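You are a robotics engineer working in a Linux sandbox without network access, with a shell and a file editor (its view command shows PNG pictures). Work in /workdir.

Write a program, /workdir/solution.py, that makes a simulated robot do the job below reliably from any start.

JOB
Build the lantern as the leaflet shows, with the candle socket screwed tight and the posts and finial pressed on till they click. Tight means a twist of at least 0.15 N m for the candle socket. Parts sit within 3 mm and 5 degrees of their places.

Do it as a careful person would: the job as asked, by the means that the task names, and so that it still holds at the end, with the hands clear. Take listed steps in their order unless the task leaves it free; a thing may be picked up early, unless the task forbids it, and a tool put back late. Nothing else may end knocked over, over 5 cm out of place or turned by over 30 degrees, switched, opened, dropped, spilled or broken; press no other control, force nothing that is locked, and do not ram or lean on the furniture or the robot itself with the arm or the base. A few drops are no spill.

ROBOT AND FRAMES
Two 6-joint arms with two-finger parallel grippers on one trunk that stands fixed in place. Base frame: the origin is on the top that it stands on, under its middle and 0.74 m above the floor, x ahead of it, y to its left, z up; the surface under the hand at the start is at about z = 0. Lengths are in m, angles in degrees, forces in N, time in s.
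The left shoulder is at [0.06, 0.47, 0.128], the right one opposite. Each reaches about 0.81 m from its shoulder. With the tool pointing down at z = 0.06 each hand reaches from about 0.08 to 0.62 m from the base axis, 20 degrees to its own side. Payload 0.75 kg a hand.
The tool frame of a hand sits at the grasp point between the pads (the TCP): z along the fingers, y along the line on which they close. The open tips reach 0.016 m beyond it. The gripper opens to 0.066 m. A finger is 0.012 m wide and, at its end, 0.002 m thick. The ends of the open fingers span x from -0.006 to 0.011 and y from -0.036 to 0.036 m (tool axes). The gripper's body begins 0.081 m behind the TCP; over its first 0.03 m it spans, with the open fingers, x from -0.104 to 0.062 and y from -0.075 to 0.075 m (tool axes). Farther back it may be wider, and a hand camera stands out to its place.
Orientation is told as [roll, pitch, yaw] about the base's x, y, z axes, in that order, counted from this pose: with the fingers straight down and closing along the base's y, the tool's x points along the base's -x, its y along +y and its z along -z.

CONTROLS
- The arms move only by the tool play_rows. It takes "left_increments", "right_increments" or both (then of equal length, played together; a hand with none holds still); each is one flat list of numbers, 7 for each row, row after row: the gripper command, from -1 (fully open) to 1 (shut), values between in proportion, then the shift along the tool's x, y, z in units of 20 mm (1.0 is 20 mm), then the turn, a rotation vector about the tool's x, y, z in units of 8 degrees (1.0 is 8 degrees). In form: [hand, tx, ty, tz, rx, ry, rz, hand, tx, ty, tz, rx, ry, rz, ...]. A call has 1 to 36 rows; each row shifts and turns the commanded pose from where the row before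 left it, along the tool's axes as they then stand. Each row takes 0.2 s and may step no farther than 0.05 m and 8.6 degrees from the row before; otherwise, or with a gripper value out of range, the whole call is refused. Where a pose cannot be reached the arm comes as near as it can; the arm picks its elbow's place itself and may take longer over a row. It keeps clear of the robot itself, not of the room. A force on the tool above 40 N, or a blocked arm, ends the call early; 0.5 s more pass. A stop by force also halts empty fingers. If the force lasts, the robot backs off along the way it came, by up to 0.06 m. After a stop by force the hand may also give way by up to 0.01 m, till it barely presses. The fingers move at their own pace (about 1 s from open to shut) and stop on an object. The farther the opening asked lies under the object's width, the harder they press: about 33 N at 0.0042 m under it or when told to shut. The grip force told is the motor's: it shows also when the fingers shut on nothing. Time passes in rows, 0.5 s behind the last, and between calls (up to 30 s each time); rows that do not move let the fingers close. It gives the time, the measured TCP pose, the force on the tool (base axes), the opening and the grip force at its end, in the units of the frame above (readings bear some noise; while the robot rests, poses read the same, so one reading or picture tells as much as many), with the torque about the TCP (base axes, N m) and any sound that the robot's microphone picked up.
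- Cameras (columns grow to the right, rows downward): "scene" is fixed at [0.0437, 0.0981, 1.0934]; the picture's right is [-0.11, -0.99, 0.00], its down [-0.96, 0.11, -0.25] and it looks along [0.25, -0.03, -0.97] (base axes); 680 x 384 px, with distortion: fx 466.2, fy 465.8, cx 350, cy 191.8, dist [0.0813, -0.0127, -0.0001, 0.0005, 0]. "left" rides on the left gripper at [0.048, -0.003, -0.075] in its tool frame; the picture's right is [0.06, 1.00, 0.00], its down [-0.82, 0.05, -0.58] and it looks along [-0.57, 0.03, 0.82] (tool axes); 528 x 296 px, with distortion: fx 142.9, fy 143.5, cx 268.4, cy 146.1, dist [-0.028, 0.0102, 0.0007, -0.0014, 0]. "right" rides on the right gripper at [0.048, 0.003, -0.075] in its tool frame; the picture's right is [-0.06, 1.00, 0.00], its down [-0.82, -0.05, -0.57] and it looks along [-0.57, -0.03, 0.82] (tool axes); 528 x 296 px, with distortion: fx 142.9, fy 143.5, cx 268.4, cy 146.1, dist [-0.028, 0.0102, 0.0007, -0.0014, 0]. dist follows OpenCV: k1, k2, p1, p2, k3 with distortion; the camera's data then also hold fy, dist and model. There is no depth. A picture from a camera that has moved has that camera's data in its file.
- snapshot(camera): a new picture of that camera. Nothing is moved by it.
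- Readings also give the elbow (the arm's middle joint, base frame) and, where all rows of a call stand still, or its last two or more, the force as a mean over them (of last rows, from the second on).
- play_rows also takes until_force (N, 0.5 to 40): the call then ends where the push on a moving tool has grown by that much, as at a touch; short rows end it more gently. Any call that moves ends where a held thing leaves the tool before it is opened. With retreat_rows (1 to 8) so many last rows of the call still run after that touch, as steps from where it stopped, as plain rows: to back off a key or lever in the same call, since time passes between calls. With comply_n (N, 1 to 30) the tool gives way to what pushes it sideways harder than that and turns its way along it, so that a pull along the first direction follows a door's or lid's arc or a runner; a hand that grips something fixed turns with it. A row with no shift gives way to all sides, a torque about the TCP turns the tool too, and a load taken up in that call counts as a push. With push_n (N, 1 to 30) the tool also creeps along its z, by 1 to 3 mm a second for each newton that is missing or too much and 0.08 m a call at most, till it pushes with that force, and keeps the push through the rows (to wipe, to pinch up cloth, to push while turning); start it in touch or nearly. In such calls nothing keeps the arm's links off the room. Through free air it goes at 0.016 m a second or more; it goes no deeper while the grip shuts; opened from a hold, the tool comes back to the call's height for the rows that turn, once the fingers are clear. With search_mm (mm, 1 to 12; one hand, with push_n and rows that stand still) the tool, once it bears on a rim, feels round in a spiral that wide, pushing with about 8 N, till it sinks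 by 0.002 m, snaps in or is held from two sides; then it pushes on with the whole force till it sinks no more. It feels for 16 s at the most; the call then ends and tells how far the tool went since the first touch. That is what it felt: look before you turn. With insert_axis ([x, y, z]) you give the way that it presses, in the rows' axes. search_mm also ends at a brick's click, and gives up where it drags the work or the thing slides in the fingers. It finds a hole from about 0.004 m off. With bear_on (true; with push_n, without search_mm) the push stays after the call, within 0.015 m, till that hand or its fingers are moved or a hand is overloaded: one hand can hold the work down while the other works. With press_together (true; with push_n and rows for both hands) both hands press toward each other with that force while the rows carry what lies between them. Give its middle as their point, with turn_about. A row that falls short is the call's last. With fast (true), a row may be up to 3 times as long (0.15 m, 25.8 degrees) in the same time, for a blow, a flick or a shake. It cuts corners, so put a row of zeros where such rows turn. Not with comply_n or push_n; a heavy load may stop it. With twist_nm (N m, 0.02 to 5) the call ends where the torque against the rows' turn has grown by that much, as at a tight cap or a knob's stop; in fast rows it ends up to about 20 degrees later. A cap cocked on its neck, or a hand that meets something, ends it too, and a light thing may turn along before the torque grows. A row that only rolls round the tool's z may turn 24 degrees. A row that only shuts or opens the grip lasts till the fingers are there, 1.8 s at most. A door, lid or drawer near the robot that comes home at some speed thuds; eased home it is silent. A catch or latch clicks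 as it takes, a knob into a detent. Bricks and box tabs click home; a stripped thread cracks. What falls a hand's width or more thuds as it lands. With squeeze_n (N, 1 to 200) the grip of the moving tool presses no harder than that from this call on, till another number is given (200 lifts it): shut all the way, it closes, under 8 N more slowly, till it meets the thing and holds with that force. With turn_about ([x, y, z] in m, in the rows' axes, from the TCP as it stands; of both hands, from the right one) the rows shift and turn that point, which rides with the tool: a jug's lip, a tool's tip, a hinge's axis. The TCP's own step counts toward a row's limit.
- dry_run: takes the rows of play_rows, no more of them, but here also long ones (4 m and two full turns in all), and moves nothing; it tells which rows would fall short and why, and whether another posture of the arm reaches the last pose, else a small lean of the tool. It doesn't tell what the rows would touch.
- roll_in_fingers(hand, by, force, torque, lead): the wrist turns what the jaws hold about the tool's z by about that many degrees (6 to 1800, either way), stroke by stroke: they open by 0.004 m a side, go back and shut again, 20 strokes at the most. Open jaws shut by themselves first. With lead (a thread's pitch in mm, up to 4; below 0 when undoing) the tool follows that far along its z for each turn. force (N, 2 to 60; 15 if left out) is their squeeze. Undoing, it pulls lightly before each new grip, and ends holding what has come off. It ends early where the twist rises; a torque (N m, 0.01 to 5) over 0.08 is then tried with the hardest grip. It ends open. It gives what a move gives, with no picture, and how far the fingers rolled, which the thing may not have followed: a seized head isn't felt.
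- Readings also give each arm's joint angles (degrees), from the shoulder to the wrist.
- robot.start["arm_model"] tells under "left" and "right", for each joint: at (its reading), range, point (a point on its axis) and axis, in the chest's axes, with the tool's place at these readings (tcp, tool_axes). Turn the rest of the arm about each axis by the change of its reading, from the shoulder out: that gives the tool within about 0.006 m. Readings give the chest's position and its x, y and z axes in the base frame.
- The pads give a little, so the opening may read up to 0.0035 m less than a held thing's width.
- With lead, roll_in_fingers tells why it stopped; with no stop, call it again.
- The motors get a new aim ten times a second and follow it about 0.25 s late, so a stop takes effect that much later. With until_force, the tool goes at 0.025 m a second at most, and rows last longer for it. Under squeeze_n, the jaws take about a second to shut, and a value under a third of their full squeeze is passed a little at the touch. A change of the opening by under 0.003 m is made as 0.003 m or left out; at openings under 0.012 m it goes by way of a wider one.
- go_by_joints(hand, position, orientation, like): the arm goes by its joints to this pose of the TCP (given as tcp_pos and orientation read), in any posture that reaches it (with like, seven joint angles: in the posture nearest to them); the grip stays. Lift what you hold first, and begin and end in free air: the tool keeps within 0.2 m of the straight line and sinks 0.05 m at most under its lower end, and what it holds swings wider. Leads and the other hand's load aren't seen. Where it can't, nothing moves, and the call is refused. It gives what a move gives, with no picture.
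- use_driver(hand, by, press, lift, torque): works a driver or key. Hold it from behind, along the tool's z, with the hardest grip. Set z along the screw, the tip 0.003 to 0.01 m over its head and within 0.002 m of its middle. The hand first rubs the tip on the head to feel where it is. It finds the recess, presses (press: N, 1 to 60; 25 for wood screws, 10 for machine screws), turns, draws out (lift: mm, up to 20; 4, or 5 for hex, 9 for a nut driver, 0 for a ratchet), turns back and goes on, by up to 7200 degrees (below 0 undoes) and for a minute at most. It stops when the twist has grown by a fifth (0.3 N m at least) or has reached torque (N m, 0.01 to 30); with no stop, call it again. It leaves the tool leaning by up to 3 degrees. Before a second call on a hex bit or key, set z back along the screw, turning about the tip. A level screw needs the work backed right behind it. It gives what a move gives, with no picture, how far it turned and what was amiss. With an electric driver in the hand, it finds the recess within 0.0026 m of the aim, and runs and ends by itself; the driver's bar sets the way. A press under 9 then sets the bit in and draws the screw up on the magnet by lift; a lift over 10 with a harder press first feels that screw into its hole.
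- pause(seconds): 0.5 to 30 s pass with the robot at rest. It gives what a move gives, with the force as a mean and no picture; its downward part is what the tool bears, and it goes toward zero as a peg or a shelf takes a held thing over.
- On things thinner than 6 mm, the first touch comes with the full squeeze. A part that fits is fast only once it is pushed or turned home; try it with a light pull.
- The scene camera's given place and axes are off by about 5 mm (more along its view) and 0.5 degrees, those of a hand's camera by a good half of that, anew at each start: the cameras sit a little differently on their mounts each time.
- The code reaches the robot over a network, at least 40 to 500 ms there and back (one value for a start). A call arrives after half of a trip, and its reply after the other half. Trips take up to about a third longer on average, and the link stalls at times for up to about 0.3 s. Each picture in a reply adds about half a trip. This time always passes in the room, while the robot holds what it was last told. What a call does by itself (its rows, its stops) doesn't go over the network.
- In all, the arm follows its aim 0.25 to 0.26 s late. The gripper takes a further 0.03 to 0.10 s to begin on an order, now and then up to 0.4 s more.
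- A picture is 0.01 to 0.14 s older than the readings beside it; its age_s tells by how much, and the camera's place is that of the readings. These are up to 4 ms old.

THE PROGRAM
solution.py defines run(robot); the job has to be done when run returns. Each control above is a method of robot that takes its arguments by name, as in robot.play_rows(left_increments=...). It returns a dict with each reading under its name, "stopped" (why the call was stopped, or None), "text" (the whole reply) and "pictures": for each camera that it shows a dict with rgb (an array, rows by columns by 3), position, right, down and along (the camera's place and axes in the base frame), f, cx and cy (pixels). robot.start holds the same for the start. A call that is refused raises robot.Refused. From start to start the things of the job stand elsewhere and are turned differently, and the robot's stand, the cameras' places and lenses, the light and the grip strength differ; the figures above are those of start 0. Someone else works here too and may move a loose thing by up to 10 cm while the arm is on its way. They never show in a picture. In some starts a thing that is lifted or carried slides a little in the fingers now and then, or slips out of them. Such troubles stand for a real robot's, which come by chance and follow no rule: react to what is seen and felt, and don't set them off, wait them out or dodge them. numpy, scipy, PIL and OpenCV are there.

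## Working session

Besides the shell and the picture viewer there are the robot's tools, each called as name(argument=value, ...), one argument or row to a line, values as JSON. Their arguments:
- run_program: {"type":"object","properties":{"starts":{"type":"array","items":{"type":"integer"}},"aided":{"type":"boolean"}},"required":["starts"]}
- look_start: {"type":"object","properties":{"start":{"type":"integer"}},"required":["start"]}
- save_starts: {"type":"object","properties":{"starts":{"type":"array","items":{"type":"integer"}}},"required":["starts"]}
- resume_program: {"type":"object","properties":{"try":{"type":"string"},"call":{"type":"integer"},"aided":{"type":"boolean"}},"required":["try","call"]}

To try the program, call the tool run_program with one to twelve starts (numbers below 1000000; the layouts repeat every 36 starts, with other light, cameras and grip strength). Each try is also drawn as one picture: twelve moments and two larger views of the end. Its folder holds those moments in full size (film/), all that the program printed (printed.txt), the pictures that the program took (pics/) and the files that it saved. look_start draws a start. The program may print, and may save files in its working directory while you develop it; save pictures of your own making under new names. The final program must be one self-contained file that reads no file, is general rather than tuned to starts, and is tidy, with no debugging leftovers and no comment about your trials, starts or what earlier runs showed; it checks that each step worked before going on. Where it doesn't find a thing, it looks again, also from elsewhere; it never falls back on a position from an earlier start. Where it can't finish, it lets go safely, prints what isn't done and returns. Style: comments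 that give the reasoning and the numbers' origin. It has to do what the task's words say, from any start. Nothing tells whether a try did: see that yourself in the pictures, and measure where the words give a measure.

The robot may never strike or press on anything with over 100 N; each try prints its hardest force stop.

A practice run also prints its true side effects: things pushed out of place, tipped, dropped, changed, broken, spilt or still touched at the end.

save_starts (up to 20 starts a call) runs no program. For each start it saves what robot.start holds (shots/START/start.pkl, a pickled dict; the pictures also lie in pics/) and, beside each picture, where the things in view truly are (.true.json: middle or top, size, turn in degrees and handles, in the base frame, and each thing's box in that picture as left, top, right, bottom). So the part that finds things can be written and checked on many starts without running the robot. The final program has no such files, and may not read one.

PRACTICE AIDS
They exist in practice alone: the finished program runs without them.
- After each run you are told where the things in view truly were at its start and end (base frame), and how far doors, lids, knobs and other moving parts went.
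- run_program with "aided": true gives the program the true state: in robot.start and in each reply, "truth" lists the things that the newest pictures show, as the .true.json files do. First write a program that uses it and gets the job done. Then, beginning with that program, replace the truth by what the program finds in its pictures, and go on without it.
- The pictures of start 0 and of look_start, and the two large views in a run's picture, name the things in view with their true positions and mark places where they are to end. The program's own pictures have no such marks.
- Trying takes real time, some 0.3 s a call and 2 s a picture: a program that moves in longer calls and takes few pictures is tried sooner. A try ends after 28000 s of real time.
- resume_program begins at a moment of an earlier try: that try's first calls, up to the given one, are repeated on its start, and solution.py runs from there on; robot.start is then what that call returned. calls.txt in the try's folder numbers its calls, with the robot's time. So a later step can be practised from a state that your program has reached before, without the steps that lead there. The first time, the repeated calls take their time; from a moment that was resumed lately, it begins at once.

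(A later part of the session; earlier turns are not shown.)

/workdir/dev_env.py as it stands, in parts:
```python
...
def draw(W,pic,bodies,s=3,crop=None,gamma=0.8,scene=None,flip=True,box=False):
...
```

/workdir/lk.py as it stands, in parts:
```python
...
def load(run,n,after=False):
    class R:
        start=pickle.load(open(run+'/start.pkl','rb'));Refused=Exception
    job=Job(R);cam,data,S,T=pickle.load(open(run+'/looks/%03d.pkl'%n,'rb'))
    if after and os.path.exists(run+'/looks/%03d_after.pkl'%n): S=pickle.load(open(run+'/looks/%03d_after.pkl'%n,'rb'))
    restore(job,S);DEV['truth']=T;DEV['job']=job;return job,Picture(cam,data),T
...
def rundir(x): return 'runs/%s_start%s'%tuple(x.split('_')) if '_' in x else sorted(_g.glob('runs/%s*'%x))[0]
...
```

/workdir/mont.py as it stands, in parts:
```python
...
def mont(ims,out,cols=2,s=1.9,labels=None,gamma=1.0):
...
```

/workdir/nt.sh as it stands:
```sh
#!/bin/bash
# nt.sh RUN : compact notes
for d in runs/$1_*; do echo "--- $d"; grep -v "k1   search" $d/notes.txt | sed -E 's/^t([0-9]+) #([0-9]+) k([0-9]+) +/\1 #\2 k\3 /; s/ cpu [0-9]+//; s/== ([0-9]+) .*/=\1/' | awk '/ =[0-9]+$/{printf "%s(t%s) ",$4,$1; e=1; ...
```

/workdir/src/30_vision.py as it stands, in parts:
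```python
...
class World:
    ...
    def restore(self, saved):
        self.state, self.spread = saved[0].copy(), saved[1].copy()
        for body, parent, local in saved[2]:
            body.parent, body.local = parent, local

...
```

run_program(
  starts=[15,7,11,3,52,53,54,55,56,57,58,60],
  aided=true,
)

```text
start 15: the program ran to its end; ended at 2395 s after 627 calls; force stops 0; side effects: none; picture: runs/024_start15/film.png
truly, at the start (base frame, m): lantern base middle [0.291, 0.06, 0.026], turned -83.0 degrees; drip dish middle [0.219, 0.241, 0.006], turned -52.0 degrees; lantern candle middle [0.451, 0.236, 0.031], turned 165.0 degrees; blue pane middle [0.236, -0.161, 0.072], turned -71.0 degrees; yellow pane middle [0.321, -0.132, 0.072], turned -71.0 degrees; red pane middle [0.278, -0.147, 0.072], turned -71.0 degrees; green pane middle [0.19, -0.177, 0.072], turned -71.0 degrees; top frame middle [0.477, -0.275, 0.007], turned -102.0 degrees; tin roof middle [0.23, -0.341, 0.04], turned -20.0 degrees; candle socket middle [0.428, 0.169, 0.015], turned 34.0 degrees; grooved post middle [0.315, 0.386, 0.088], turned -80.0 degrees; grooved post middle [0.324, 0.331, 0.088], turned -80.0 degrees; grooved post middle [0.333, 0.276, 0.088], turned -80.0 degrees; grooved post middle [0.343, 0.22, 0.088], turned -80.0 degrees; roof finial middle [0.104, 0.312, 0.013], turned -16.0 degrees; post holder middle [0.329, 0.303, 0.012], turned -80.0 degrees
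truly, at the end (base frame, m): lantern base middle [0.291, 0.06, 0.026], turned -83.0 degrees; drip dish middle [0.219, 0.241, 0.006], turned -52.0 degrees; lantern candle middle [0.451, 0.236, 0.031], turned 165.0 degrees; blue pane middle [0.236, -0.161, 0.072], turned -71.0 degrees; yellow pane middle [0.321, -0.132, 0.072], turned -71.0 degrees; red pane middle [0.278, -0.147, 0.072], turned -71.0 degrees; green pane middle [0.19, -0.177, 0.072], turned -71.0 degrees; top frame middle [0.477, -0.275, 0.007], turned -102.0 degrees; tin roof middle [0.23, -0.341, 0.04], turned -20.0 degrees; candle socket middle [0.428, 0.169, 0.015], turned 34.0 degrees; grooved post middle [0.315, 0.386, 0.088], turned -80.0 degrees; grooved post middle [0.324, 0.331, 0.088], turned -80.0 degrees; grooved post middle [0.333, 0.276, 0.088], turned -80.0 degrees; grooved post middle [0.343, 0.22, 0.088], turned -80.0 degrees; roof finial middle [0.104, 0.312, 0.013], turned -16.0 degrees; tack tin middle [0.64, -0.45, 0.146], turned -90.0 degrees
GAVE UP finding the parts

start 7: the program ran to its end; ended at 1302 s after 609 calls; force stops 0; side effects: none; picture: runs/024_start7/film.png
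truly, at the start (base frame, m): lantern base middle [0.122, 0.179, 0.026], turned 118.0 degrees; drip dish middle [0.262, 0.605, 0.006], turned 75.0 degrees; lantern candle middle [0.103, 0.331, 0.031], turned -4.0 degrees; blue pane middle [0.156, -0.094, 0.072], turned -91.0 degrees; yellow pane middle [0.246, -0.096, 0.072], turned -91.0 degrees; red pane middle [0.201, -0.095, 0.072], turned -91.0 degrees; green pane middle [0.108, -0.094, 0.072], turned -91.0 degrees; top frame middle [0.387, -0.238, 0.007], turned -88.0 degrees; tin roof middle [0.14, -0.287, 0.04], turned 49.0 degrees; candle socket middle [0.37, 0.303, 0.015], turned 48.0 degrees; grooved post middle [0.295, 0.454, 0.088], turned -90.0 degrees; grooved post middle [0.295, 0.398, 0.088], turned -90.0 degrees; grooved post middle [0.295, 0.342, 0.088], turned -90.0 degrees; grooved post middle [0.295, 0.286, 0.088], turned -90.0 degrees; roof finial middle [0.407, 0.414, 0.013], turned -111.0 degrees; tack tin middle [0.59, -0.4, 0.146], turned -90.0 degrees
truly, at the end (base frame, m): lantern base middle [0.121, 0.18, 0.026], turned 118.0 degrees; yellow pane middle [0.147, 0.131, 0.1], turned -152.0 degrees; red pane middle [0.072, 0.153, 0.1], turned -62.0 degrees; top frame middle [0.121, 0.181, 0.173], turned -62.0 degrees; tin roof middle [0.121, 0.182, 0.209], turned -61.0 degrees; grooved post middle [0.046, 0.202, 0.1], turned -152.0 degrees; grooved post middle [0.098, 0.106, 0.1], turned -152.0 degrees; grooved post middle [0.195, 0.158, 0.1], turned -152.0 degrees; roof finial middle [0.121, 0.182, 0.254], turned -158.0 degrees; post holder middle [0.293, 0.371, 0.012], turned -90.0 degrees; glue tin middle [0.59, 0.58, 0.159], turned -90.0 degrees; tack tin middle [0.59, -0.4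, 0.146], turned -90.0 degrees; beeswax tin middle [0.59, 0.71, 0.139], turned -90.0 degrees

start 11: the program ran to its end; ended at 1221 s after 657 calls; force stops 0; side effects: none; picture: runs/024_start11/film.png
truly, at the start (base frame, m): lantern base middle [0.179, 0.058, 0.026], turned 4.0 degrees; drip dish middle [0.377, 0.516, 0.006], turned 171.0 degrees; lantern candle middle [0.394, 0.022, 0.031], turned -50.0 degrees; blue pane middle [0.142, -0.099, 0.072], turned -89.0 degrees; yellow pane middle [0.232, -0.098, 0.072], turned -89.0 degrees; red pane middle [0.187, -0.098, 0.072], turned -89.0 degrees; green pane middle [0.094, -0.1, 0.072], turned -89.0 degrees; top frame middle [0.41, -0.382, 0.007], turned 83.0 degrees; tin roof middle [0.213, -0.269, 0.04], turned 13.0 degrees; candle socket middle [0.319, -0.076, 0.015], turned -100.0 degrees; grooved post middle [0.299, 0.398, 0.088], turned -98.0 degrees; grooved post middle [0.291, 0.343, 0.088], turned -98.0 degrees; grooved post middle [0.283, 0.287, 0.088], turned -98.0 degrees; grooved post middle [0.275, 0.232, 0.088], turned -98.0 degrees; roof finial middle [0.13, 0.197, 0.013], turned 157.0 degrees; pane holder middle [0.163, -0.099, 0.017], turned -89.0 degrees
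truly, at the end (base frame, m): lantern base middle [0.175, 0.054, 0.026], turned 6.0 degrees; yellow pane middle [0.182, 0.0, 0.1], turned -174.0 degrees; red pane middle [0.121, 0.047, 0.1], turned -84.0 degrees; top frame middle [0.176, 0.055, 0.173], turned -174.0 degrees; tin roof middle [0.176, 0.054, 0.209], turned 6.0 degrees; grooved post middle [0.236, 0.005, 0.1], turned -172.0 degrees; grooved post middle [0.127, -0.007, 0.1], turned -173.0 degrees; grooved post middle [0.115, 0.103, 0.1], turned -174.0 degrees; roof finial middle [0.176, 0.054, 0.254], turned 24.0 degrees; glue tin middle [0.64, 0.53, 0.159], turned -90.0 degrees; tack tin middle [0.64, -0.45, 0.146], turned -90.0 degrees; beeswax tin middle [0.64, 0.66, 0.139], turned -90.0 degrees; post holder middle [0.284, 0.318, 0.012], turned -99.0 degrees

start 3: the program ran to its end; ended at 2052 s after 583 calls; force stops 0; side effects: none; picture: runs/024_start3/film.png
truly, at the start (base frame, m): lantern base middle [0.236, 0.179, 0.026], turned -143.0 degrees; drip dish middle [0.458, 0.213, 0.006], turned 100.0 degrees; lantern candle middle [0.169, 0.612, 0.031], turned -101.0 degrees; blue pane middle [0.272, -0.033, 0.072], turned -76.0 degrees; yellow pane middle [0.359, -0.012, 0.072], turned -76.0 degrees; red pane middle [0.315, -0.022, 0.072], turned -76.0 degrees; green pane middle [0.225, -0.044, 0.072], turned -76.0 degrees; top frame middle [0.417, -0.224, 0.007], turned -28.0 degrees; tin roof middle [0.095, -0.216, 0.04], turned 97.0 degrees; candle socket middle [0.275, 0.489, 0.015], turned -158.0 degrees; grooved post middle [0.444, 0.469, 0.088], turned -101.0 degrees; grooved post middle [0.433, 0.414, 0.088], turned -101.0 degrees; grooved post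 middle [0.423, 0.359, 0.088], turned -101.0 degrees; grooved post middle [0.412, 0.304, 0.088], turned -101.0 degrees; roof finial middle [0.176, 0.335, 0.013], turned 92.0 degrees; tack tin middle [0.64, -0.35, 0.146], turned -90.0 degrees
truly, at the end (base frame, m): lantern base middle [0.236, 0.179, 0.026], turned -143.0 degrees; drip dish middle [0.458, 0.213, 0.006], turned 100.0 degrees; lantern candle middle [0.169, 0.612, 0.031], turned -101.0 degrees; blue pane middle [0.272, -0.033, 0.072], turned -76.0 degrees; yellow pane middle [0.359, -0.012, 0.072], turned -76.0 degrees; red pane middle [0.315, -0.022, 0.072], turned -76.0 degrees; green pane middle [0.225, -0.044, 0.072], turned -76.0 degrees; top frame middle [0.417, -0.224, 0.007], turned -28.0 degrees; tin roof middle [0.095, -0.216, 0.04], turned 97.0 degrees; candle socket middle [0.275, 0.489, 0.015], turned -158.0 degrees; grooved post middle [0.444, 0.469, 0.088], turned -101.0 degrees; grooved post middle [0.433, 0.414, 0.088], turned -101.0 degrees; grooved post middle [0.423, 0.359, 0.088], turned -101.0 degrees; grooved post middle [0.412, 0.304, 0.088], turned -101.0 degrees; roof finial middle [0.176, 0.335, 0.013], turned 92.0 degrees; glue tin middle [0.64, 0.63, 0.159], turned -90.0 degrees
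GAVE UP finding the parts

start 52: the program ran to its end; ended at 1177 s after 561 calls; force stops 0; side effects: none; picture: runs/024_start52/film.png
truly, at the start (base frame, m): lantern base middle [0.198, 0.093, 0.026], turned -175.0 degrees; drip dish middle [0.377, 0.162, 0.006], turned 153.0 degrees; lantern candle middle [0.122, 0.216, 0.031], turned 28.0 degrees; blue pane middle [0.35, -0.095, 0.072], turned -93.0 degrees; yellow pane middle [0.44, -0.1, 0.072], turned -93.0 degrees; red pane middle [0.395, -0.098, 0.072], turned -93.0 degrees; green pane middle [0.302, -0.092, 0.072], turned -93.0 degrees; top frame middle [0.472, -0.252, 0.007], turned 95.0 degrees; tin roof middle [0.121, -0.195, 0.04], turned 129.0 degrees; candle socket middle [0.076, 0.269, 0.015], turned 140.0 degrees; grooved post middle [0.232, 0.397, 0.088], turned -71.0 degrees; grooved post middle [0.25, 0.344, 0.088], turned -71.0 degrees; grooved post middle [0.267, 0.291, 0.088], turned -71.0 degrees; grooved post middle [0.285, 0.238, 0.088], turned -71.0 degrees; roof finial middle [0.402, 0.347, 0.013], turned 42.0 degrees; post holder middle [0.258, 0.318, 0.012], turned -71.0 degrees
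truly, at the end (base frame, m): lantern base middle [0.201, 0.053, 0.026], turned -156.0 degrees; drip dish middle [0.202, 0.053, 0.042], turned 144.0 degrees; lantern candle middle [0.201, 0.053, 0.087], turned 41.0 degrees; blue pane middle [0.252, 0.075, 0.1], turned -66.0 degrees; yellow pane middle [0.445, -0.092, 0.061], turned -93.0 degrees; red pane middle [0.151, 0.032, 0.1], turned -66.0 degrees; green pane middle [0.18, 0.104, 0.1], turned 24.0 degrees; top frame middle [0.472, -0.252, 0.007], turned 95.0 degrees; tin roof middle [0.121, -0.195, 0.04], turned 129.0 degrees; candle socket middle [0.201, 0.053, 0.057], turned 44.0 degrees; grooved post middle [0.129, 0.081, 0.1], turned -156.0 degrees; grooved post middle [0.229, 0.126, 0.1], turned -65.0 degrees; grooved post middle [0.173, -0.019, 0.1], turned -66.0 degrees; grooved post middle [0.274, 0.025, 0.1], turned -66.0 degrees; roof finial middle [0.402, 0.347, 0.013], turned 42.0 degrees; post holder middle [0.257, 0.319, 0.012], turned -72.0 degrees
GAVE UP the red and yellow panes

start 53: the program ran to its end; ended at 1104 s after 521 calls; force stops 0; side effects: none; picture: runs/024_start53/film.png
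truly, at the start (base frame, m): lantern base middle [0.314, 0.074, 0.026], turned 96.0 degrees; drip dish middle [0.461, 0.259, 0.006], turned 34.0 degrees; lantern candle middle [0.118, 0.242, 0.031], turned -67.0 degrees; blue pane middle [0.257, -0.12, 0.072], turned -100.0 degrees; yellow pane middle [0.346, -0.136, 0.072], turned -100.0 degrees; red pane middle [0.302, -0.128, 0.072], turned -100.0 degrees; green pane middle [0.21, -0.112, 0.072], turned -100.0 degrees; top frame middle [0.387, -0.31, 0.007], turned 86.0 degrees; tin roof middle [0.185, -0.278, 0.04], turned 162.0 degrees; candle socket middle [0.125, 0.042, 0.015], turned -176.0 degrees; grooved post middle [0.338, 0.38, 0.088], turned -82.0 degrees; grooved post middle [0.345, 0.324, 0.088], turned -82.0 degrees; grooved post middle [0.353, 0.269, 0.088], turned -82.0 degrees; grooved post middle [0.361, 0.213, 0.088], turned -82.0 degrees; roof finial middle [0.208, 0.306, 0.013], turned 107.0 degrees; pane holder middle [0.278, -0.124, 0.017], turned -100.0 degrees
truly, at the end (base frame, m): lantern base middle [0.314, 0.075, 0.026], turned 95.0 degrees; yellow pane middle [0.32, 0.021, 0.1], turned -175.0 degrees; red pane middle [0.26, 0.07, 0.1], turned -85.0 degrees; top frame middle [0.315, 0.076, 0.173], turned -175.0 degrees; tin roof middle [0.316, 0.076, 0.209], turned -85.0 degrees; grooved post middle [0.374, 0.025, 0.1], turned -175.0 degrees; grooved post middle [0.264, 0.016, 0.1], turned -175.0 degrees; grooved post middle [0.254, 0.125, 0.1], turned -175.0 degrees; roof finial middle [0.316, 0.076, 0.254], turned 138.0 degrees; post holder middle [0.348, 0.298, 0.012], turned -81.0 degrees; glue tin middle [0.64, 0.53, 0.159], turned -90.0 degrees; tack tin middle [0.64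, -0.45, 0.146], turned -90.0 degrees; pane holder middle [0.278, -0.124, 0.017], turned -100.0 degrees

start 54: the program ran to its end; ended at 206 s after 54 calls; force stops 0; side effects: none; picture: runs/024_start54/film.png
truly, at the start (base frame, m): lantern base middle [0.263, 0.102, 0.026], turned -90.0 degrees; drip dish middle [0.478, 0.167, 0.006], turned 130.0 degrees; lantern candle middle [0.504, 0.313, 0.031], turned 78.0 degrees; blue pane middle [0.338, -0.084, 0.072], turned -102.0 degrees; yellow pane middle [0.426, -0.102, 0.072], turned -102.0 degrees; red pane middle [0.382, -0.093, 0.072], turned -102.0 degrees; green pane middle [0.291, -0.074, 0.072], turned -102.0 degrees; top frame middle [0.424, -0.288, 0.007], turned 96.0 degrees; tin roof middle [0.118, -0.242, 0.04], turned -126.0 degrees; candle socket middle [0.124, 0.115, 0.015], turned 114.0 degrees; grooved post middle [0.377, 0.428, 0.088], turned -114.0 degrees; grooved post middle [0.354, 0.377, 0.088], turned -114.0 degrees; grooved post middle [0.331, 0.326, 0.088], turned -114.0 degrees; grooved post middle [0.307, 0.275, 0.088], turned -114.0 degrees; roof finial middle [0.397, 0.189, 0.013], turned -142.0 degrees; pane holder middle [0.359, -0.088, 0.017], turned -102.0 degrees
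truly, at the end (base frame, m): lantern base middle [0.263, 0.102, 0.026], turned -90.0 degrees; drip dish middle [0.478, 0.167, 0.006], turned 130.0 degrees; lantern candle middle [0.504, 0.313, 0.031], turned 78.0 degrees; blue pane middle [0.338, -0.084, 0.072], turned -102.0 degrees; yellow pane middle [0.426, -0.102, 0.072], turned -102.0 degrees; red pane middle [0.382, -0.093, 0.072], turned -102.0 degrees; green pane middle [0.291, -0.074, 0.072], turned -102.0 degrees; top frame middle [0.424, -0.288, 0.007], turned 96.0 degrees; tin roof middle [0.118, -0.242, 0.04], turned -126.0 degrees; candle socket middle [0.124, 0.115, 0.015], turned 114.0 degrees; grooved post middle [0.377, 0.428, 0.088], turned -114.0 degrees; grooved post middle [0.354, 0.377, 0.088], turned -114.0 degrees; grooved post middle [0.331, 0.326, 0.088], turned -114.0 degrees; grooved post middle [0.307, 0.275, 0.088], turned -114.0 degrees; roof finial middle [0.397, 0.189, 0.013], turned -142.0 degrees; tack tin middle [0.64, -0.45, 0.146], turned -90.0 degrees
GAVE UP the drip dish

start 55: the program ran to its end; ended at 1075 s after 479 calls; force stops 0; side effects: none; picture: runs/024_start55/film.png
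truly, at the start (base frame, m): lantern base middle [0.364, 0.086, 0.026], turned -79.0 degrees; drip dish middle [0.162, 0.101, 0.006], turned 173.0 degrees; lantern candle middle [0.203, 0.248, 0.031], turned -113.0 degrees; blue pane middle [0.26, -0.098, 0.072], turned -104.0 degrees; yellow pane middle [0.347, -0.12, 0.072], turned -104.0 degrees; red pane middle [0.304, -0.109, 0.072], turned -104.0 degrees; green pane middle [0.213, -0.086, 0.072], turned -104.0 degrees; top frame middle [0.376, -0.315, 0.007], turned 22.0 degrees; tin roof middle [0.058, -0.255, 0.04], turned -93.0 degrees; candle socket middle [0.087, 0.207, 0.015], turned 148.0 degrees; grooved post middle [0.34, 0.403, 0.088], turned -85.0 degrees; grooved post middle [0.345, 0.347, 0.088], turned -85.0 degrees; grooved post middle [0.349, 0.291, 0.088], turned -85.0 degrees; grooved post middle [0.354, 0.235, 0.088], turned -85.0 degrees; roof finial middle [0.223, 0.332, 0.013], turned 159.0 degrees; post holder middle [0.347, 0.319, 0.012], turned -85.0 degrees
truly, at the end (base frame, m): lantern base middle [0.366, 0.084, 0.026], turned -80.0 degrees; yellow pane middle [0.377, 0.031, 0.1], turned -169.0 degrees; red pane middle [0.312, 0.074, 0.1], turned -80.0 degrees; top frame middle [0.367, 0.085, 0.173], turned -170.0 degrees; tin roof middle [0.368, 0.086, 0.209], turned -80.0 degrees; grooved post middle [0.43, 0.04, 0.1], turned -169.0 degrees; grooved post middle [0.322, 0.021, 0.1], turned -169.0 degrees; grooved post middle [0.302, 0.129, 0.1], turned -170.0 degrees; roof finial middle [0.368, 0.086, 0.254], turned 127.0 degrees; post holder middle [0.345, 0.32, 0.012], turned -85.0 degrees; tack tin middle [0.64, -0.45, 0.146], turned -90.0 degrees

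start 56: the program ran to its end; ended at 1118 s after 471 calls; force stops 0; side effects: none; picture: runs/024_start56/film.png
truly, at the start (base frame, m): lantern base middle [0.144, 0.207, 0.026], turned -130.0 degrees; drip dish middle [0.252, 0.562, 0.006], turned 102.0 degrees; lantern candle middle [0.417, 0.376, 0.031], turned 170.0 degrees; blue pane middle [0.21, -0.019, 0.072], turned -95.0 degrees; yellow pane middle [0.3, -0.026, 0.072], turned -95.0 degrees; red pane middle [0.255, -0.022, 0.072], turned -95.0 degrees; green pane middle [0.163, -0.015, 0.072], turned -95.0 degrees; top frame middle [0.402, -0.193, 0.007], turned 74.0 degrees; tin roof middle [0.138, -0.214, 0.04], turned -74.0 degrees; candle socket middle [0.167, 0.382, 0.015], turned 94.0 degrees; grooved post middle [0.331, 0.462, 0.088], turned -97.0 degrees; grooved post middle [0.325, 0.406, 0.088], turned -97.0 degrees; grooved post middle [0.318, 0.351, 0.088], turned -97.0 degrees; grooved post middle [0.312, 0.295, 0.088], turned -97.0 degrees; roof finial middle [0.304, 0.188, 0.013], turned 151.0 degrees; tack tin middle [0.64, -0.35, 0.146], turned -90.0 degrees
truly, at the end (base frame, m): lantern base middle [0.143, 0.209, 0.026], turned -130.0 degrees; yellow pane middle [0.108, 0.166, 0.1], turned -40.0 degrees; top frame middle [0.144, 0.208, 0.173], turned 140.0 degrees; tin roof middle [0.143, 0.208, 0.209], turned -40.0 degrees; grooved post middle [0.15, 0.131, 0.1], turned -130.0 degrees; grooved post middle [0.065, 0.202, 0.1], turned 140.0 degrees; roof finial middle [0.143, 0.208, 0.254], turned 59.0 degrees; post holder middle [0.319, 0.379, 0.012], turned -97.0 degrees; tack tin middle [0.64, -0.35, 0.146], turned -90.0 degrees

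start 57: the program ran to its end; ended at 650 s after 282 calls; force stops 1, the hardest at 47 N; side effects: none; picture: runs/024_start57/film.png
truly, at the start (base frame, m): lantern base middle [0.195, 0.055, 0.026], turned -95.0 degrees; drip dish middle [0.132, 0.355, 0.006], turned -16.0 degrees; lantern candle middle [0.205, 0.489, 0.031], turned -119.0 degrees; blue pane middle [0.229, -0.138, 0.072], turned -68.0 degrees; yellow pane middle [0.312, -0.104, 0.072], turned -68.0 degrees; red pane middle [0.27, -0.121, 0.072], turned -68.0 degrees; green pane middle [0.184, -0.157, 0.072], turned -68.0 degrees; top frame middle [0.453, -0.268, 0.007], turned 176.0 degrees; tin roof middle [0.178, -0.302, 0.04], turned -104.0 degrees; candle socket middle [0.062, 0.199, 0.015], turned -154.0 degrees; grooved post middle [0.327, 0.4, 0.088], turned -56.0 degrees; grooved post middle [0.359, 0.353, 0.088], turned -56.0 degrees; grooved post middle [0.391, 0.307, 0.088], turned -56.0 degrees; grooved post middle [0.422, 0.261, 0.088], turned -56.0 degrees; roof finial middle [0.175, 0.19, 0.013], turned 43.0 degrees; pane holder middle [0.248, -0.13, 0.017], turned -68.0 degrees
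truly, at the end (base frame, m): lantern base middle [0.195, 0.055, 0.026], turned -96.0 degrees; drip dish middle [0.195, 0.054, 0.042], turned -8.0 degrees; lantern candle middle [0.195, 0.054, 0.087], turned 164.0 degrees; blue pane middle [0.229, -0.14, 0.072], turned -68.0 degrees; yellow pane middle [0.31, -0.111, 0.072], turned -68.0 degrees; red pane middle [0.271, -0.123, 0.072], turned -68.0 degrees; green pane middle [0.185, -0.157, 0.072], turned -68.0 degrees; top frame middle [0.453, -0.268, 0.007], turned 176.0 degrees; tin roof middle [0.178, -0.302, 0.04], turned -104.0 degrees; candle socket middle [0.195, 0.055, 0.057], turned -1.0 degrees; grooved post middle [0.256, 0.104, 0.1], turned -96.0 degrees; grooved post middle [0.134, 0.006, 0.1], turned -96.0 degrees; grooved post middle [0.244, -0.006, 0.1], turned -97.0 degrees; grooved post middle [0.421, 0.262, 0.088], turned -56.0 degrees; roof finial middle [0.175, 0.19, 0.013], turned 43.0 degrees; post holder middle [0.374, 0.331, 0.012], turned -56.0 degrees
GAVE UP the fourth post

start 58: the program ran to its end; ended at 920 s after 295 calls; force stops 0; side effects: none; picture: runs/024_start58/film.png
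truly, at the start (base frame, m): lantern base middle [0.172, 0.175, 0.026], turned 38.0 degrees; drip dish middle [0.428, 0.084, 0.006], turned 49.0 degrees; lantern candle middle [0.24, 0.444, 0.031], turned 82.0 degrees; blue pane middle [0.306, -0.063, 0.072], turned -97.0 degrees; yellow pane middle [0.395, -0.074, 0.072], turned -97.0 degrees; red pane middle [0.35, -0.069, 0.072], turned -97.0 degrees; green pane middle [0.258, -0.057, 0.072], turned -97.0 degrees; top frame middle [0.376, -0.403, 0.007], turned 22.0 degrees; tin roof middle [0.055, -0.199, 0.04], turned 2.0 degrees; candle socket middle [0.186, -0.089, 0.015], turned -57.0 degrees; grooved post middle [0.355, 0.332, 0.088], turned -88.0 degrees; grooved post middle [0.358, 0.276, 0.088], turned -88.0 degrees; grooved post middle [0.36, 0.22, 0.088], turned -88.0 degrees; grooved post middle [0.362, 0.164, 0.088], turned -88.0 degrees; roof finial middle [0.287, 0.377, 0.013], turned -169.0 degrees; pane holder middle [0.327, -0.066, 0.017], turned -97.0 degrees
truly, at the end (base frame, m): lantern base middle [0.111, 0.237, 0.026], turned 37.0 degrees; drip dish middle [0.428, 0.084, 0.006], turned 49.0 degrees; lantern candle middle [0.24, 0.444, 0.031], turned 82.0 degrees; blue pane middle [0.306, -0.063, 0.072], turned -97.0 degrees; yellow pane middle [0.395, -0.074, 0.072], turned -97.0 degrees; red pane middle [0.35, -0.069, 0.072], turned -97.0 degrees; green pane middle [0.258, -0.057, 0.072], turned -97.0 degrees; top frame middle [0.376, -0.403, 0.007], turned 22.0 degrees; tin roof middle [0.055, -0.199, 0.04], turned 2.0 degrees; candle socket middle [0.186, -0.089, 0.015], turned -57.0 degrees; grooved post middle [0.355, 0.332, 0.088], turned -88.0 degrees; grooved post middle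 [0.358, 0.276, 0.088], turned -88.0 degrees; grooved post middle [0.36, 0.22, 0.088], turned -88.0 degrees; grooved post middle [0.362, 0.164, 0.088], turned -88.0 degrees; roof finial middle [0.287, 0.377, 0.013], turned -169.0 degrees; glue tin middle [0.64, 0.53, 0.159], turned -90.0 degrees
GAVE UP the drip dish

start 60: the program ran to its end; ended at 1862 s after 775 calls; force stops 0; side effects: none; picture: runs/024_start60/film.png
truly, at the start (base frame, m): lantern base middle [0.093, 0.163, 0.026], turned 96.0 degrees; drip dish middle [0.369, -0.004, 0.006], turned 78.0 degrees; lantern candle middle [0.252, 0.473, 0.031], turned 138.0 degrees; blue pane middle [0.182, -0.003, 0.072], turned -81.0 degrees; yellow pane middle [0.271, 0.011, 0.072], turned -81.0 degrees; red pane middle [0.226, 0.004, 0.072], turned -81.0 degrees; green pane middle [0.134, -0.011, 0.072], turned -81.0 degrees; top frame middle [0.377, -0.227, 0.007], turned -162.0 degrees; tin roof middle [0.13, -0.208, 0.04], turned -131.0 degrees; candle socket middle [0.144, 0.325, 0.015], turned -43.0 degrees; grooved post middle [0.276, 0.374, 0.088], turned -84.0 degrees; grooved post middle [0.282, 0.318, 0.088], turned -84.0 degrees; grooved post middle [0.287, 0.262, 0.088], turned -84.0 degrees; grooved post middle [0.293, 0.207, 0.088], turned -84.0 degrees; roof finial middle [0.471, 0.181, 0.013], turned -57.0 degrees; tack tin middle [0.64, -0.35, 0.146], turned -90.0 degrees
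truly, at the end (base frame, m): lantern base middle [0.091, 0.196, 0.026], turned 108.0 degrees; drip dish middle [0.091, 0.197, 0.042], turned -103.0 degrees; lantern candle middle [0.09, 0.197, 0.087], turned 105.0 degrees; blue pane middle [0.181, -0.006, 0.072], turned -81.0 degrees; yellow pane middle [0.267, 0.01, 0.072], turned -81.0 degrees; red pane middle [0.223, 0.003, 0.072], turned -81.0 degrees; green pane middle [0.073, 0.249, 0.1], turned -162.0 degrees; top frame middle [0.377, -0.227, 0.007], turned -162.0 degrees; tin roof middle [0.13, -0.208, 0.04], turned -131.0 degrees; candle socket middle [0.091, 0.196, 0.057], turned -158.0 degrees; grooved post middle [0.126, 0.266, 0.1], turned -162.0 degrees; grooved post middle [0.149, 0.172, 0.048], turned -173.0 degrees; grooved post middle [0.055, 0.127, 0.1], turned -72.0 degrees; grooved post middle [0.021, 0.232, 0.1], turned -73.0 degrees; roof finial middle [0.471, 0.181, 0.013], turned -57.0 degrees; pane holder middle [0.201, 0.0, 0.017], turned -81.0 degrees
GAVE UP the green and blue panes
```

```bash
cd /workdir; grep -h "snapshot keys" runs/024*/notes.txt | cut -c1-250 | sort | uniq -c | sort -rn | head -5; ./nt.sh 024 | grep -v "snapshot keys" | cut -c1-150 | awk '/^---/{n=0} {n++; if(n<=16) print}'
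```

```text
     12 t0 #1 k0 snapshot keys ['stopped', 'text', 'taken', 'truth', 'pictures'] None 
--- runs/024_start11
=0(t114) =1(t153) =2(t285) =3(t322) =4(t406) =5(t469) =6(t525) 
580 #292 k102 short 19.0
607 #309 k106 short 7.1
621 #322 k112 short 19.3
639 #335 k116 short 6.6
652 #347 k122 short 16.2
653 #348 k122 TROUBLE the post 1 stays 14 mm from its place 
670 #361 k128 short 14.9
690 #375 k132 short 21.7
711 #388 k136 short 15.8
711 #388 k136 TROUBLE the left arm does not reach regrip
=7(t799) =8(t903) =9(t1002) =10(t1048) =11(t1099) 
1152 #625 k232 TROUBLE the base is not where it was 
=12(t1209) 
--- runs/024_start15
466 #133 k68 TROUBLE the socket is nowhere to be seen 
936 #256 k135 TROUBLE the socket is nowhere to be seen regrip
1412 #379 k202 TROUBLE the socket is nowhere to be seen 
1901 #502 k269 TROUBLE the socket is nowhere to be seen regrip
2384 #625 k336 GAVE UP finding the parts

--- runs/024_start3
35 #4 k2 search dish scene k2 0.30269932185998155 m0.42 err 330 1s
165 #48 k26 search socket left k26 0.24704549823674596 m0.26 err 298 2s
370 #122 k72 TROUBLE the socket is nowhere to be seen 
778 #235 k140 TROUBLE the socket is nowhere to be seen regrip
948 #284 k168 search socket left k168 0.20754199242681373 m0.23 err 290 4s
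1192 #352 k210 TROUBLE the socket is nowhere to be seen 
1367 #401 k238 search socket left k238 0.21985553807629532 m0.25 err 291 4s
1622 #469 k280 TROUBLE the socket is nowhere to be seen regrip
2040 #581 k348 GAVE UP finding the parts

--- runs/024_start52
=0(t128) =1(t161) 
184 #55 k23 SET socket on None lean 0
244 #84 k32 short 12.5
=2(t370) =3(t415) =4(t465) 
520 #212 k70 short 16.1
=5(t545) 
589 #254 k84 short 15.2
=6(t622) 
673 #300 k98 short 15.4
=7(t696) =8(t822) 
956 #439 k145 short 102.2
964 #444 k146 TRUE MOVE base [ 9. -7.  0.] 6.0
987 #459 k151 short 117.7
1013 #477 k157 short 115.3
1037 #493 k163 short 108.0
--- runs/024_start53
=0(t109) =1(t145) 
167 #58 k24 #58 t167 l r4  F[-1  2  0] w0.0 row 4 (left hand): held thing left tool 
167 #58 k24 TROUBLE a move was cut short: stopped in row 4 (left hand): the held thing left the tool; the commanded pose is now the measured one 
=2(t336) =3(t381) =4(t435) =5(t503) =6(t565) =7(t626) =8(t746) =9(t867) =10(t932) 
986 #455 k155 short 13.7
1012 #471 k159 short 13.2
=11(t1033) =12(t1096) 
--- runs/024_start54
42 #4 k2 search socket scene k2 0.3141967944846766 m0.44 err 451 2s
153 #28 k13 search socket left k13 0.3702529745483752 m0.52 err 468 0s
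166 #33 k16 search dish scene k16 0.21482186195505415 m0.28 err 115 0s
176 #38 k19 search dish scene k19 0.2350442841646985 m0.37 err 273 0s
=0(t195) 
195 #44 k23 TROUBLE no grip takes the dish to its place 
195 #46 k25 TROUBLE no grip takes the dish to its place regrip
195 #48 k27 TROUBLE no grip takes the dish to its place 
195 #50 k29 TROUBLE no grip takes the dish to its place regrip
195 #52 k31 GAVE UP the drip dish

--- runs/024_start55
=0(t113) =1(t155) =2(t310) =3(t359) =4(t420) 
420 #169 k55 TRUE MOVE base [ 4. -2.  0.] -1.0
=5(t485) =6(t545) =7(t606) =8(t751) =9(t872) =10(t938) =11(t1006) =12(t1066) 
--- runs/024_start56
=0(t116) =1(t160) =2(t316) =3(t374) =4(t432) =5(t493) =6(t553) =7(t605) =8(t748) =9(t894) =10(t953) =11(t1027) =12(t1101) 
--- runs/024_start57
=0(t121) 
164 #51 k19 #51 t164 l r5  F[ 2 -4  3] w53.6 row 5 (left hand): force on tool passed its limit at 47 N (readings are from after stop) 
164 #51 k19 TROUBLE a move was cut short: stopped in row 5 (left hand): the force on the tool passed its limit at 47 N (the readings are from after th
166 #54 k21 TROUBLE there is no room for the left arm regrip
168 #56 k22 SET dish on None lean -29
=1(t227) =2(t379) =3(t439) =4(t507) =5(t572) =6(t620) 
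620 #271 k86 TROUBLE no grip takes the post 1 to its place 
620 #273 k88 TROUBLE no grip takes the post 1 to its place regrip
620 #275 k90 TROUBLE no grip takes the post 1 to its place 
620 #277 k92 TROUBLE no grip takes the post 1 to its place regrip
620 #279 k94 GAVE UP the fourth post

--- runs/024_start58
38 #4 k2 search dish scene k2 0.26169474103613455 m0.43 err 377 1s
136 #30 k13 search dish scene k13 0.17218239008839722 m0.26 err 393 0s
192 #47 k22 search dish left k22 0.16663873797863657 m0.28 err 572 1s
213 #54 k26 search dish right k26 0.23433311125858786 m0.33 err 391 1s
244 #62 k30 search dish left k30 0.1959579322539547 m0.31 err 387 1s
257 #66 k32 TRUE MOVE base [-61.  62.   0.] -1.0
396 #114 k58 search dish left k58 0.15960950274733876 m0.22 err 510 0s
477 #133 k66 search dish right k66 0.328549539902805 m0.51 err 700 1s
528 #159 k80 search dish right k80 0.18677854380445205 m0.31 err 639 0s
541 #167 k84 search dish left k84 0.17007973117736802 m0.29 err 636 1s
552 #171 k86 TROUBLE the dish is nowhere to be seen 
615 #191 k96 search dish scene k96 0.1556752216771256 m0.24 err 393 0s
893 #280 k141 search dish right k141 0.2854902223332076 m0.50 err 699 1s
901 #284 k143 search dish right k143 0.29950578923779186 m0.46 err 696 0s
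=0(t901) 
--- runs/024_start60
=0(t102) =1(t158) 
179 #59 k23 SET socket on None lean -18
=2(t349) =3(t400) =4(t456) =5(t513) =6(t554) 
615 #251 k86 TROUBLE the base is not where it was 
662 #269 k93 short 15.3
679 #280 k97 short 13.7
697 #292 k101 short 12.3
718 #305 k105 short 11.7
741 #319 k109 short 6.6
776 #342 k118 TRUE MOVE base [-1. 33.  0.] 12.0
776 #343 k119 TROUBLE the post 3 is not where it was regrip
776 #344 k120 search base scene k120 0.2789244473597195 m0.28 err 4 2s
1185 #451 k180 TROUBLE the post 3 is nowhere to be seen 
=7(t1185) 
1231 #470 k189 TROUBLE the base is not where it was 
--- runs/024_start7
=0(t153) =1(t198) 
228 #69 k28 SET socket on None lean -18
=2(t400) =3(t443) =4(t490) =5(t554) 
597 #242 k80 short 19.6
616 #255 k84 short 17.2
=6(t646) 
704 #304 k98 short 17.7
722 #316 k102 short 15.5
=7(t748) =8(t866) 
955 #438 k144 short 113.8
=9(t1056) =10(t1131) 
1194 #556 k183 short 13.5
=11(t1226) =12(t1288) 
```

```bash
cd /workdir; sed -n 1,60p runs/024_start15/log.txt | grep -v "^  #" | cut -c1-190 | sed -E 's/(base|rack|holder|frame|roof):([0-9.]+)\([^)]*\)E\[[^]]*\]/\1\2/g'; echo; grep -n "socket" runs/023_start15/log.txt | head -8 | cut -c1-250 | sed -E 's/(base|rack|holder|frame|roof):([0-9.]+)\([^)]*\)E\[[^]]*\]/\1\2/g'
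```

```text
snapshot keys ['stopped', 'text', 'taken', 'truth', 'pictures'] None 
  search leaflet scene k1 0.34056046454659084 m0.44 err -1 1s
  search shelves scene k1 0.05677209013163888 m0.10 err -1 0s
  search base scene k1 0.6702874816292095 m0.76 err 8 4s
  search rack scene k1 0.35046584481434123 m0.48 err -1 23s
  search holder scene k1 0.4401001528632319 m0.48 err 9 11s
  search frame scene k1 0 m0.00 err -1 3s
  search roof scene k1 0.22830430646132108 m0.36 err 539 2s
  search finial scene k1 0.49997937310096024 m0.56 err 6 3s
  search socket scene k1 0 m0.00 err -1 3s
  search dish scene k1 0.7818681561722158 m0.81 err 6 1s
  search candle scene k1 0 m0.00 err -1 0s
  search frame scene k2 0.48085134735012053 m0.49 err 4 2s
  search socket scene k2 0 m0.00 err -1 2s
  search candle scene k2 0.5478786452931614 m0.57 err 4 0s
  look3 l base0.93 rack:0.74(3.3 0.5d) frame0.77 roof0.47
  look4 l base0.94 rack0.69 holder:0.95(2.5 0.0d) roof0.13
  look5 l base0.89 rack:0.97(0.2 0.1d) holder0.88 frame0.94 roof0.51
  look6 r base0.86 holder:0.66(0.6 0.1d) roof0.83
  look7 r base0.88 rack0.56 frame0.38 roof0.12
  look8 r base0.90 rack0.67 frame0.97 roof0.10
 FIND frame
  look9 r rack0.53 frame0.92
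 FIND finial
  search finial left k10 0 m0.00 err -1 1s
  look10 l base1.00 finial:0.85(2.5 1.7d)E[1.2 -0.2 -0.2] dish:0.97(1.5 1.3d)E[1.0 -0.6 -0.3]
 FIND socket
  search socket scene k11 0 m0.00 err -1 1s
  search socket scene k12 0 m0.00 err -1 2s
  look13 l 
  search socket left k14 0 m0.00 err -1 2s
  look15 l base1.00 rack:0.74(1.5 0.4d) frame0.87 roof0.16
  search socket left k16 0 m0.00 err -1 2s
  look17 r base0.83 holder:0.78(0.6 0.2d)
  search socket right k18 0 m0.00 err -1 3s
  look19 r base0.56 rack0.63 roof0.24
  search socket right k20 0 m0.00 err -1 3s

9:  search socket scene k1 True m0.71 err 8 3s
42: FIND socket
44:  search socket left k12 False m0.00 err -1 1s
45:  look12 l base0.87 rack:0.75(0.4 0.2d) holder:0.94(0.6 0.0d) frame0.83 roof0.78 socket:0.83(1.9 1.6d)E[0.3 -1.2 -0.7] dish:0.81(0.3 5.2d)E[0.9 -0.2 0.0] candle:0.
78:TAKE socket left lean 9 cost 5.3
84:  search socket left k22 False m0.00 err -1 1s
85:  look22 l base0.89 socket:0.68(0.4 0.6d)E[0.6 -0.8 -0.9]
89:  look23 l socket:0.68(0.1 0.3d)E[0.7 -0.9 -0.8]
```

```bash
cd /workdir; export OMP_NUM_THREADS=1 OPENBLAS_NUM_THREADS=1; for r in 3 54 58; do echo "-- $r"; sed -n 2,75p runs/024_start$r/log.txt | grep -v "^  #\| 0 m0.00" | cut -c1-230 | sed -E 's/(base|rack|holder|frame|roof):([0-9.]+)\([^)]*\)E?(\[[^]]*\])?/\1\2/g; s/ (0\.[0-9]{2})[0-9]+ m/ \1 m/; s/  search //' | head -36; done;  python3 lk.py 024_15 3,6,024_3:3,024_54:3,024_58:3,024_54:13 roof,socket,dish 0 b
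```

```text
-- 3
leaflet scene k1 0.36 m0.68 err -1 1s
shelves scene k1 0.15 m0.24 err -1 0s
base scene k1 0.67 m0.72 err 6 4s
rack scene k1 0.41 m0.50 err -1 30s
holder scene k1 0.28 m0.32 err -1 14s
frame scene k1 0.74 m0.78 err 11 3s
roof scene k1 0.62 m0.78 err 11 3s
finial scene k1 0.50 m0.62 err 10 3s
socket scene k1 0.54 m0.58 err 13 4s
candle scene k1 0.46 m0.67 err 13 0s
dish scene k2 0.30 m0.42 err 330 1s
  look3 l base0.96 rack0.66 holder0.68 frame0.72 roof0.93
  look4 l base0.96 rack0.91 holder0.88
  look5 l base0.92 rack0.75 holder0.93 frame0.60
  look6 r base0.89 rack0.76 holder0.52
  look7 r base0.85 rack0.75 holder0.68
 FIND frame
  look8 r rack0.34 frame0.94
 FIND roof
  look9 r rack0.77 roof0.76
 FIND finial
  look10 l base1.00 holder0.93 roof0.97 finial:0.89(0.9 4.0d)E[-0.9 0.3 0.1]
 FIND socket
  look11 l base0.92 holder0.84 socket:0.98(1.2 0.6d)E[0.8 1.2 -0.6] finial:0.93(1.6 0.9d)E[-0.2 0.0 0.2] dish:0.53(1.0 0.0d)E[-175.2 271.9 0.1]
  look12 l holder0.87 socket:0.90(0.1 0.0d)E[0.9 1.2 -0.6] dish:0.63(0.9 0.1d)E[-175.8 272.4 0.1]
  look15 l 
  look17 l base1.00 rack0.96 holder0.82 frame0.86
  look19 l holder0.95
  look21 l base0.92 holder0.85
  look23 l holder0.97
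  look25 l base0.78 rack0.58 holder0.89
socket left k26 0.24 m0.26 err 298 2s
  look27 l rack1.00 holder0.84 socket:0.16(0.0 0.0d)E[279.7 -70.6 -0.5]
  look28 l holder0.84 socket:0.33(0.0 0.0d)E[279.7 -70.6 -0.5]
  look29 l rack0.67 frame0.99
-- 54
leaflet scene k1 0.27 m0.51 err -1 0s
base scene k1 0.40 m0.45 err 16 3s
roof scene k1 0.52 m0.66 err 14 2s
dish scene k1 0.50 m0.80 err 108 1s
shelves scene k2 0.05 m0.11 err -1 0s
holder scene k2 0.31 m0.56 err -1 7s
frame scene k2 0.19 m0.19 err 14 2s
finial scene k2 0.45 m0.55 err 9 2s
socket scene k2 0.31 m0.44 err 451 2s
candle scene k2 0.90 m0.91 err 8 0s
  look3 l base0.84 holder0.80 roof0.94
  look4 l base0.83 holder0.78 roof1.00
  look5 l base0.92 holder0.80
  look6 r base0.82 holder0.70
  look7 r base0.81 holder0.00
 FIND rack
rack scene k9 0.09 m0.12 err -1 18s
  look10 r base0.95 rack0.66 frame1.00
 FIND roof
  look11 r rack0.85 frame0.71 roof0.91
 FIND finial
  look12 l base0.63 rack0.49 holder0.91 frame0.70 roof0.29 finial:0.86(2.3 1.8d)E[0.2 -1.2 0.1] socket:0.06(1.0 0
 FIND socket
socket left k13 0.37 m0.52 err 468 0s
  look13 l base0.54 rack0.53 frame0.45 socket:0.70(15.2 168.5d)E[447.7 -138.7 -0.5]
 FIND dish
  look14 l dish:0.57(9.7 5.1d)E[101.7 47.1 0.2] socket:0.46(2.4 0.1d)E[447.8 -137.0 -0.5] candle:0.88(2.5 7.1d)E[-0.5 -0.4 -0.3]
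  look15 l dish:0.60(2.1 0.6d)E[100.0 45.4 0.1] socket:0.77(5.1 1.7d)E[450.9 -132.6 -0.4] candle:0.93(0.6 1.2d)E[-1.1 -0.7 -0.2]
dish scene k16 0.21 m0.28 err 115 0s
  look17 l dish:0.57(6.2 1.8d)E[93.1 54.1 -0.0] socket:0.67(2.3 1.6d)E[453.7 -132.7 -0.3] candle:0.91(1.7 0.4d)E[0.8 0.2 0.1]
  look18 l dish:0.49(0.2 0.0d)E[93.0 54.1 -0.1] socket:0.67(0.1 1.0d)E[454.0 -132.5 -0.3] candle:0.89(0.1 0.1d)E[0.7 0.2 0.1]
dish scene k19 0.23 m0.37 err 273 0s
  look20 l base0.83 rack0.43 frame0.62
dish left k21 0.73 m0.86 err 1 0s
  look22 l base0.98 rack1.00 holder0.76 dish:0.93(1.3 0.3d)E[-0.2 -2.3 0.1] finial:0.96(0.6 0.1d)E[0.1 -0.3 0.2]
== 0 finding the parts cpu 114
-- 58
leaflet scene k1 0.26 m0.33 err -1 1s
shelves scene k1 0.09 m0.11 err -1 0s
base scene k1 0.58 m0.67 err 20 4s
rack scene k1 0.30 m0.44 err 25 28s
holder scene k1 0.25 m0.38 err -1 13s
roof scene k1 0.64 m0.79 err 22 3s
finial scene k1 0.54 m0.60 err 23 3s
socket scene k1 0.71 m0.73 err 23 3s
frame scene k2 0.70 m0.73 err 25 3s
dish scene k2 0.26 m0.43 err 377 1s
candle scene k2 0.91 m0.95 err 19 0s
  look3 l base0.87 rack0.76 holder0.87 roof0.84
  look4 l base0.84 rack1.00 holder0.82
  look5 l base0.91 rack0.67 holder0.88
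  look6 r base0.90 rack0.67 holder0.76
  look7 r base0.89 rack0.00 holder0.75
 FIND frame
  look8 r rack0.56 frame0.91
 FIND roof
  look9 r roof0.81 socket:0.76(0.5 0.3d)E[1.4 -0.7 -0.7] dish:0.00(0.3 0.0d)E[-383.1 -100.5 0.0]
 FIND finial
  look10 l base0.85 rack0.90 holder0.80 finial:0.95(2.2 2.5d)E[-0.5 0.1 0.1] candle:0.84(1.5 6.4d)E[-0.3 -0.9 -0.3]
 FIND dish
  look11 r base0.76 holder1.00 roof0.88 dish:0.60(6.7 5.4d)E[-388.4 -105.3 0.1]
  look12 l roof0.98 dish:0.75(0.9 1.5d)E[-388.3 -104.5 -0.2] socket:0.78(1.5 0.2d)E[1.2 -2.6 -0.5]
dish scene k13 0.17 m0.26 err 393 0s
  look14 r base0.76 roof0.88 dish:0.68(1.3 5.7d)E[-385.9 -103.5 0.2]
  look15 l rack0.84 frame0.77 roof1.00 dish:0.66(1.3 1.2d)E[-386.8 -102.6 -0.1] socket:0.81(0.7 0.3d)E[1.7 -3.1 -0.5]
  look17 l rack0.61 holder0.87
  look19 l 
  look21 l 
dish left k22 0.16 m0.28 err 572 1s
  look23 l holder0.72 dish:0.73(2.0 17.3d)E[-332.7 463.3 0.0] finial:0.73(0.4 0.4d)E[-0.6 0.6 0.1] candle:0.97(0.5 0.0d)E[-1.1 -0.9 -0.4]
  look24 l holder0.72 dish:0.78(9.5 3.4d)E[-342.2 463.3 0.1] finial:0.80(0.1 0.0d)E[-0.7 0.8 0.0] candle:0.97(0.1 0.1d)E[-1.1 -0.8 -0.3]
```

View /workdir/v/a.png

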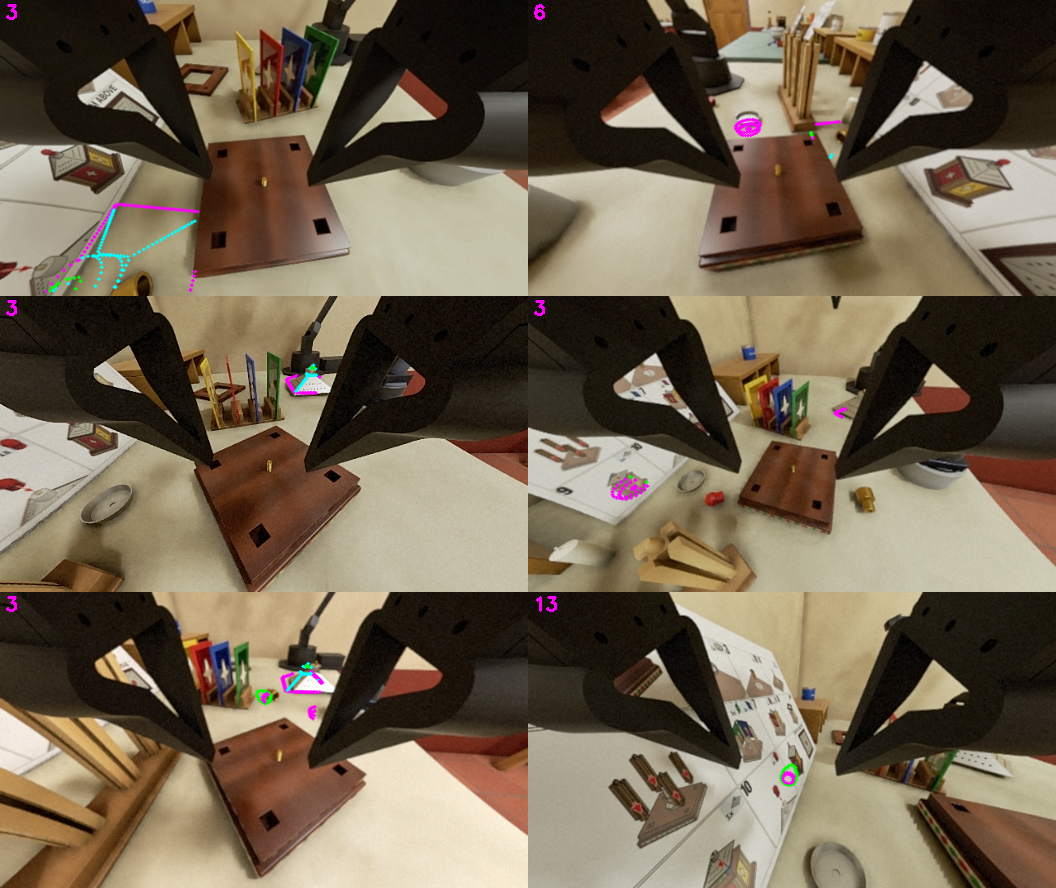

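```bash
cd /workdir; export OMP_NUM_THREADS=1 OPENBLAS_NUM_THREADS=1; cat > sc.py <<'E'
# python3 sc.py RUN:k,... : scene picture k with the state of the next look
from lk import *
ims=[];items=[x.split(':') for x in sys.argv[1].split(',')]
for r,n in items:
    job,pic,T=load(rundir(r),int(n));w=job.world;J=dict(w.joints)
    restore(job,pickle.load(open(rundir(r)+'/looks/%03d.pkl'%(int(n)+1),'rb'))[2]);w.joints.update(J)
    ims.append(draw(w,pic,[b for b in w.bodies.values() if b.known and b.parent is None],s=1,box=False,flip=False))
mont(ims,'v/a.png',cols=2,s=1,labels=[r+':'+n for r,n in items])
E
python3 sc.py 024_15:1,024_3:2,024_54:1,024_54:2,024_58:2,024_15:2
```

```text
(no output)
```

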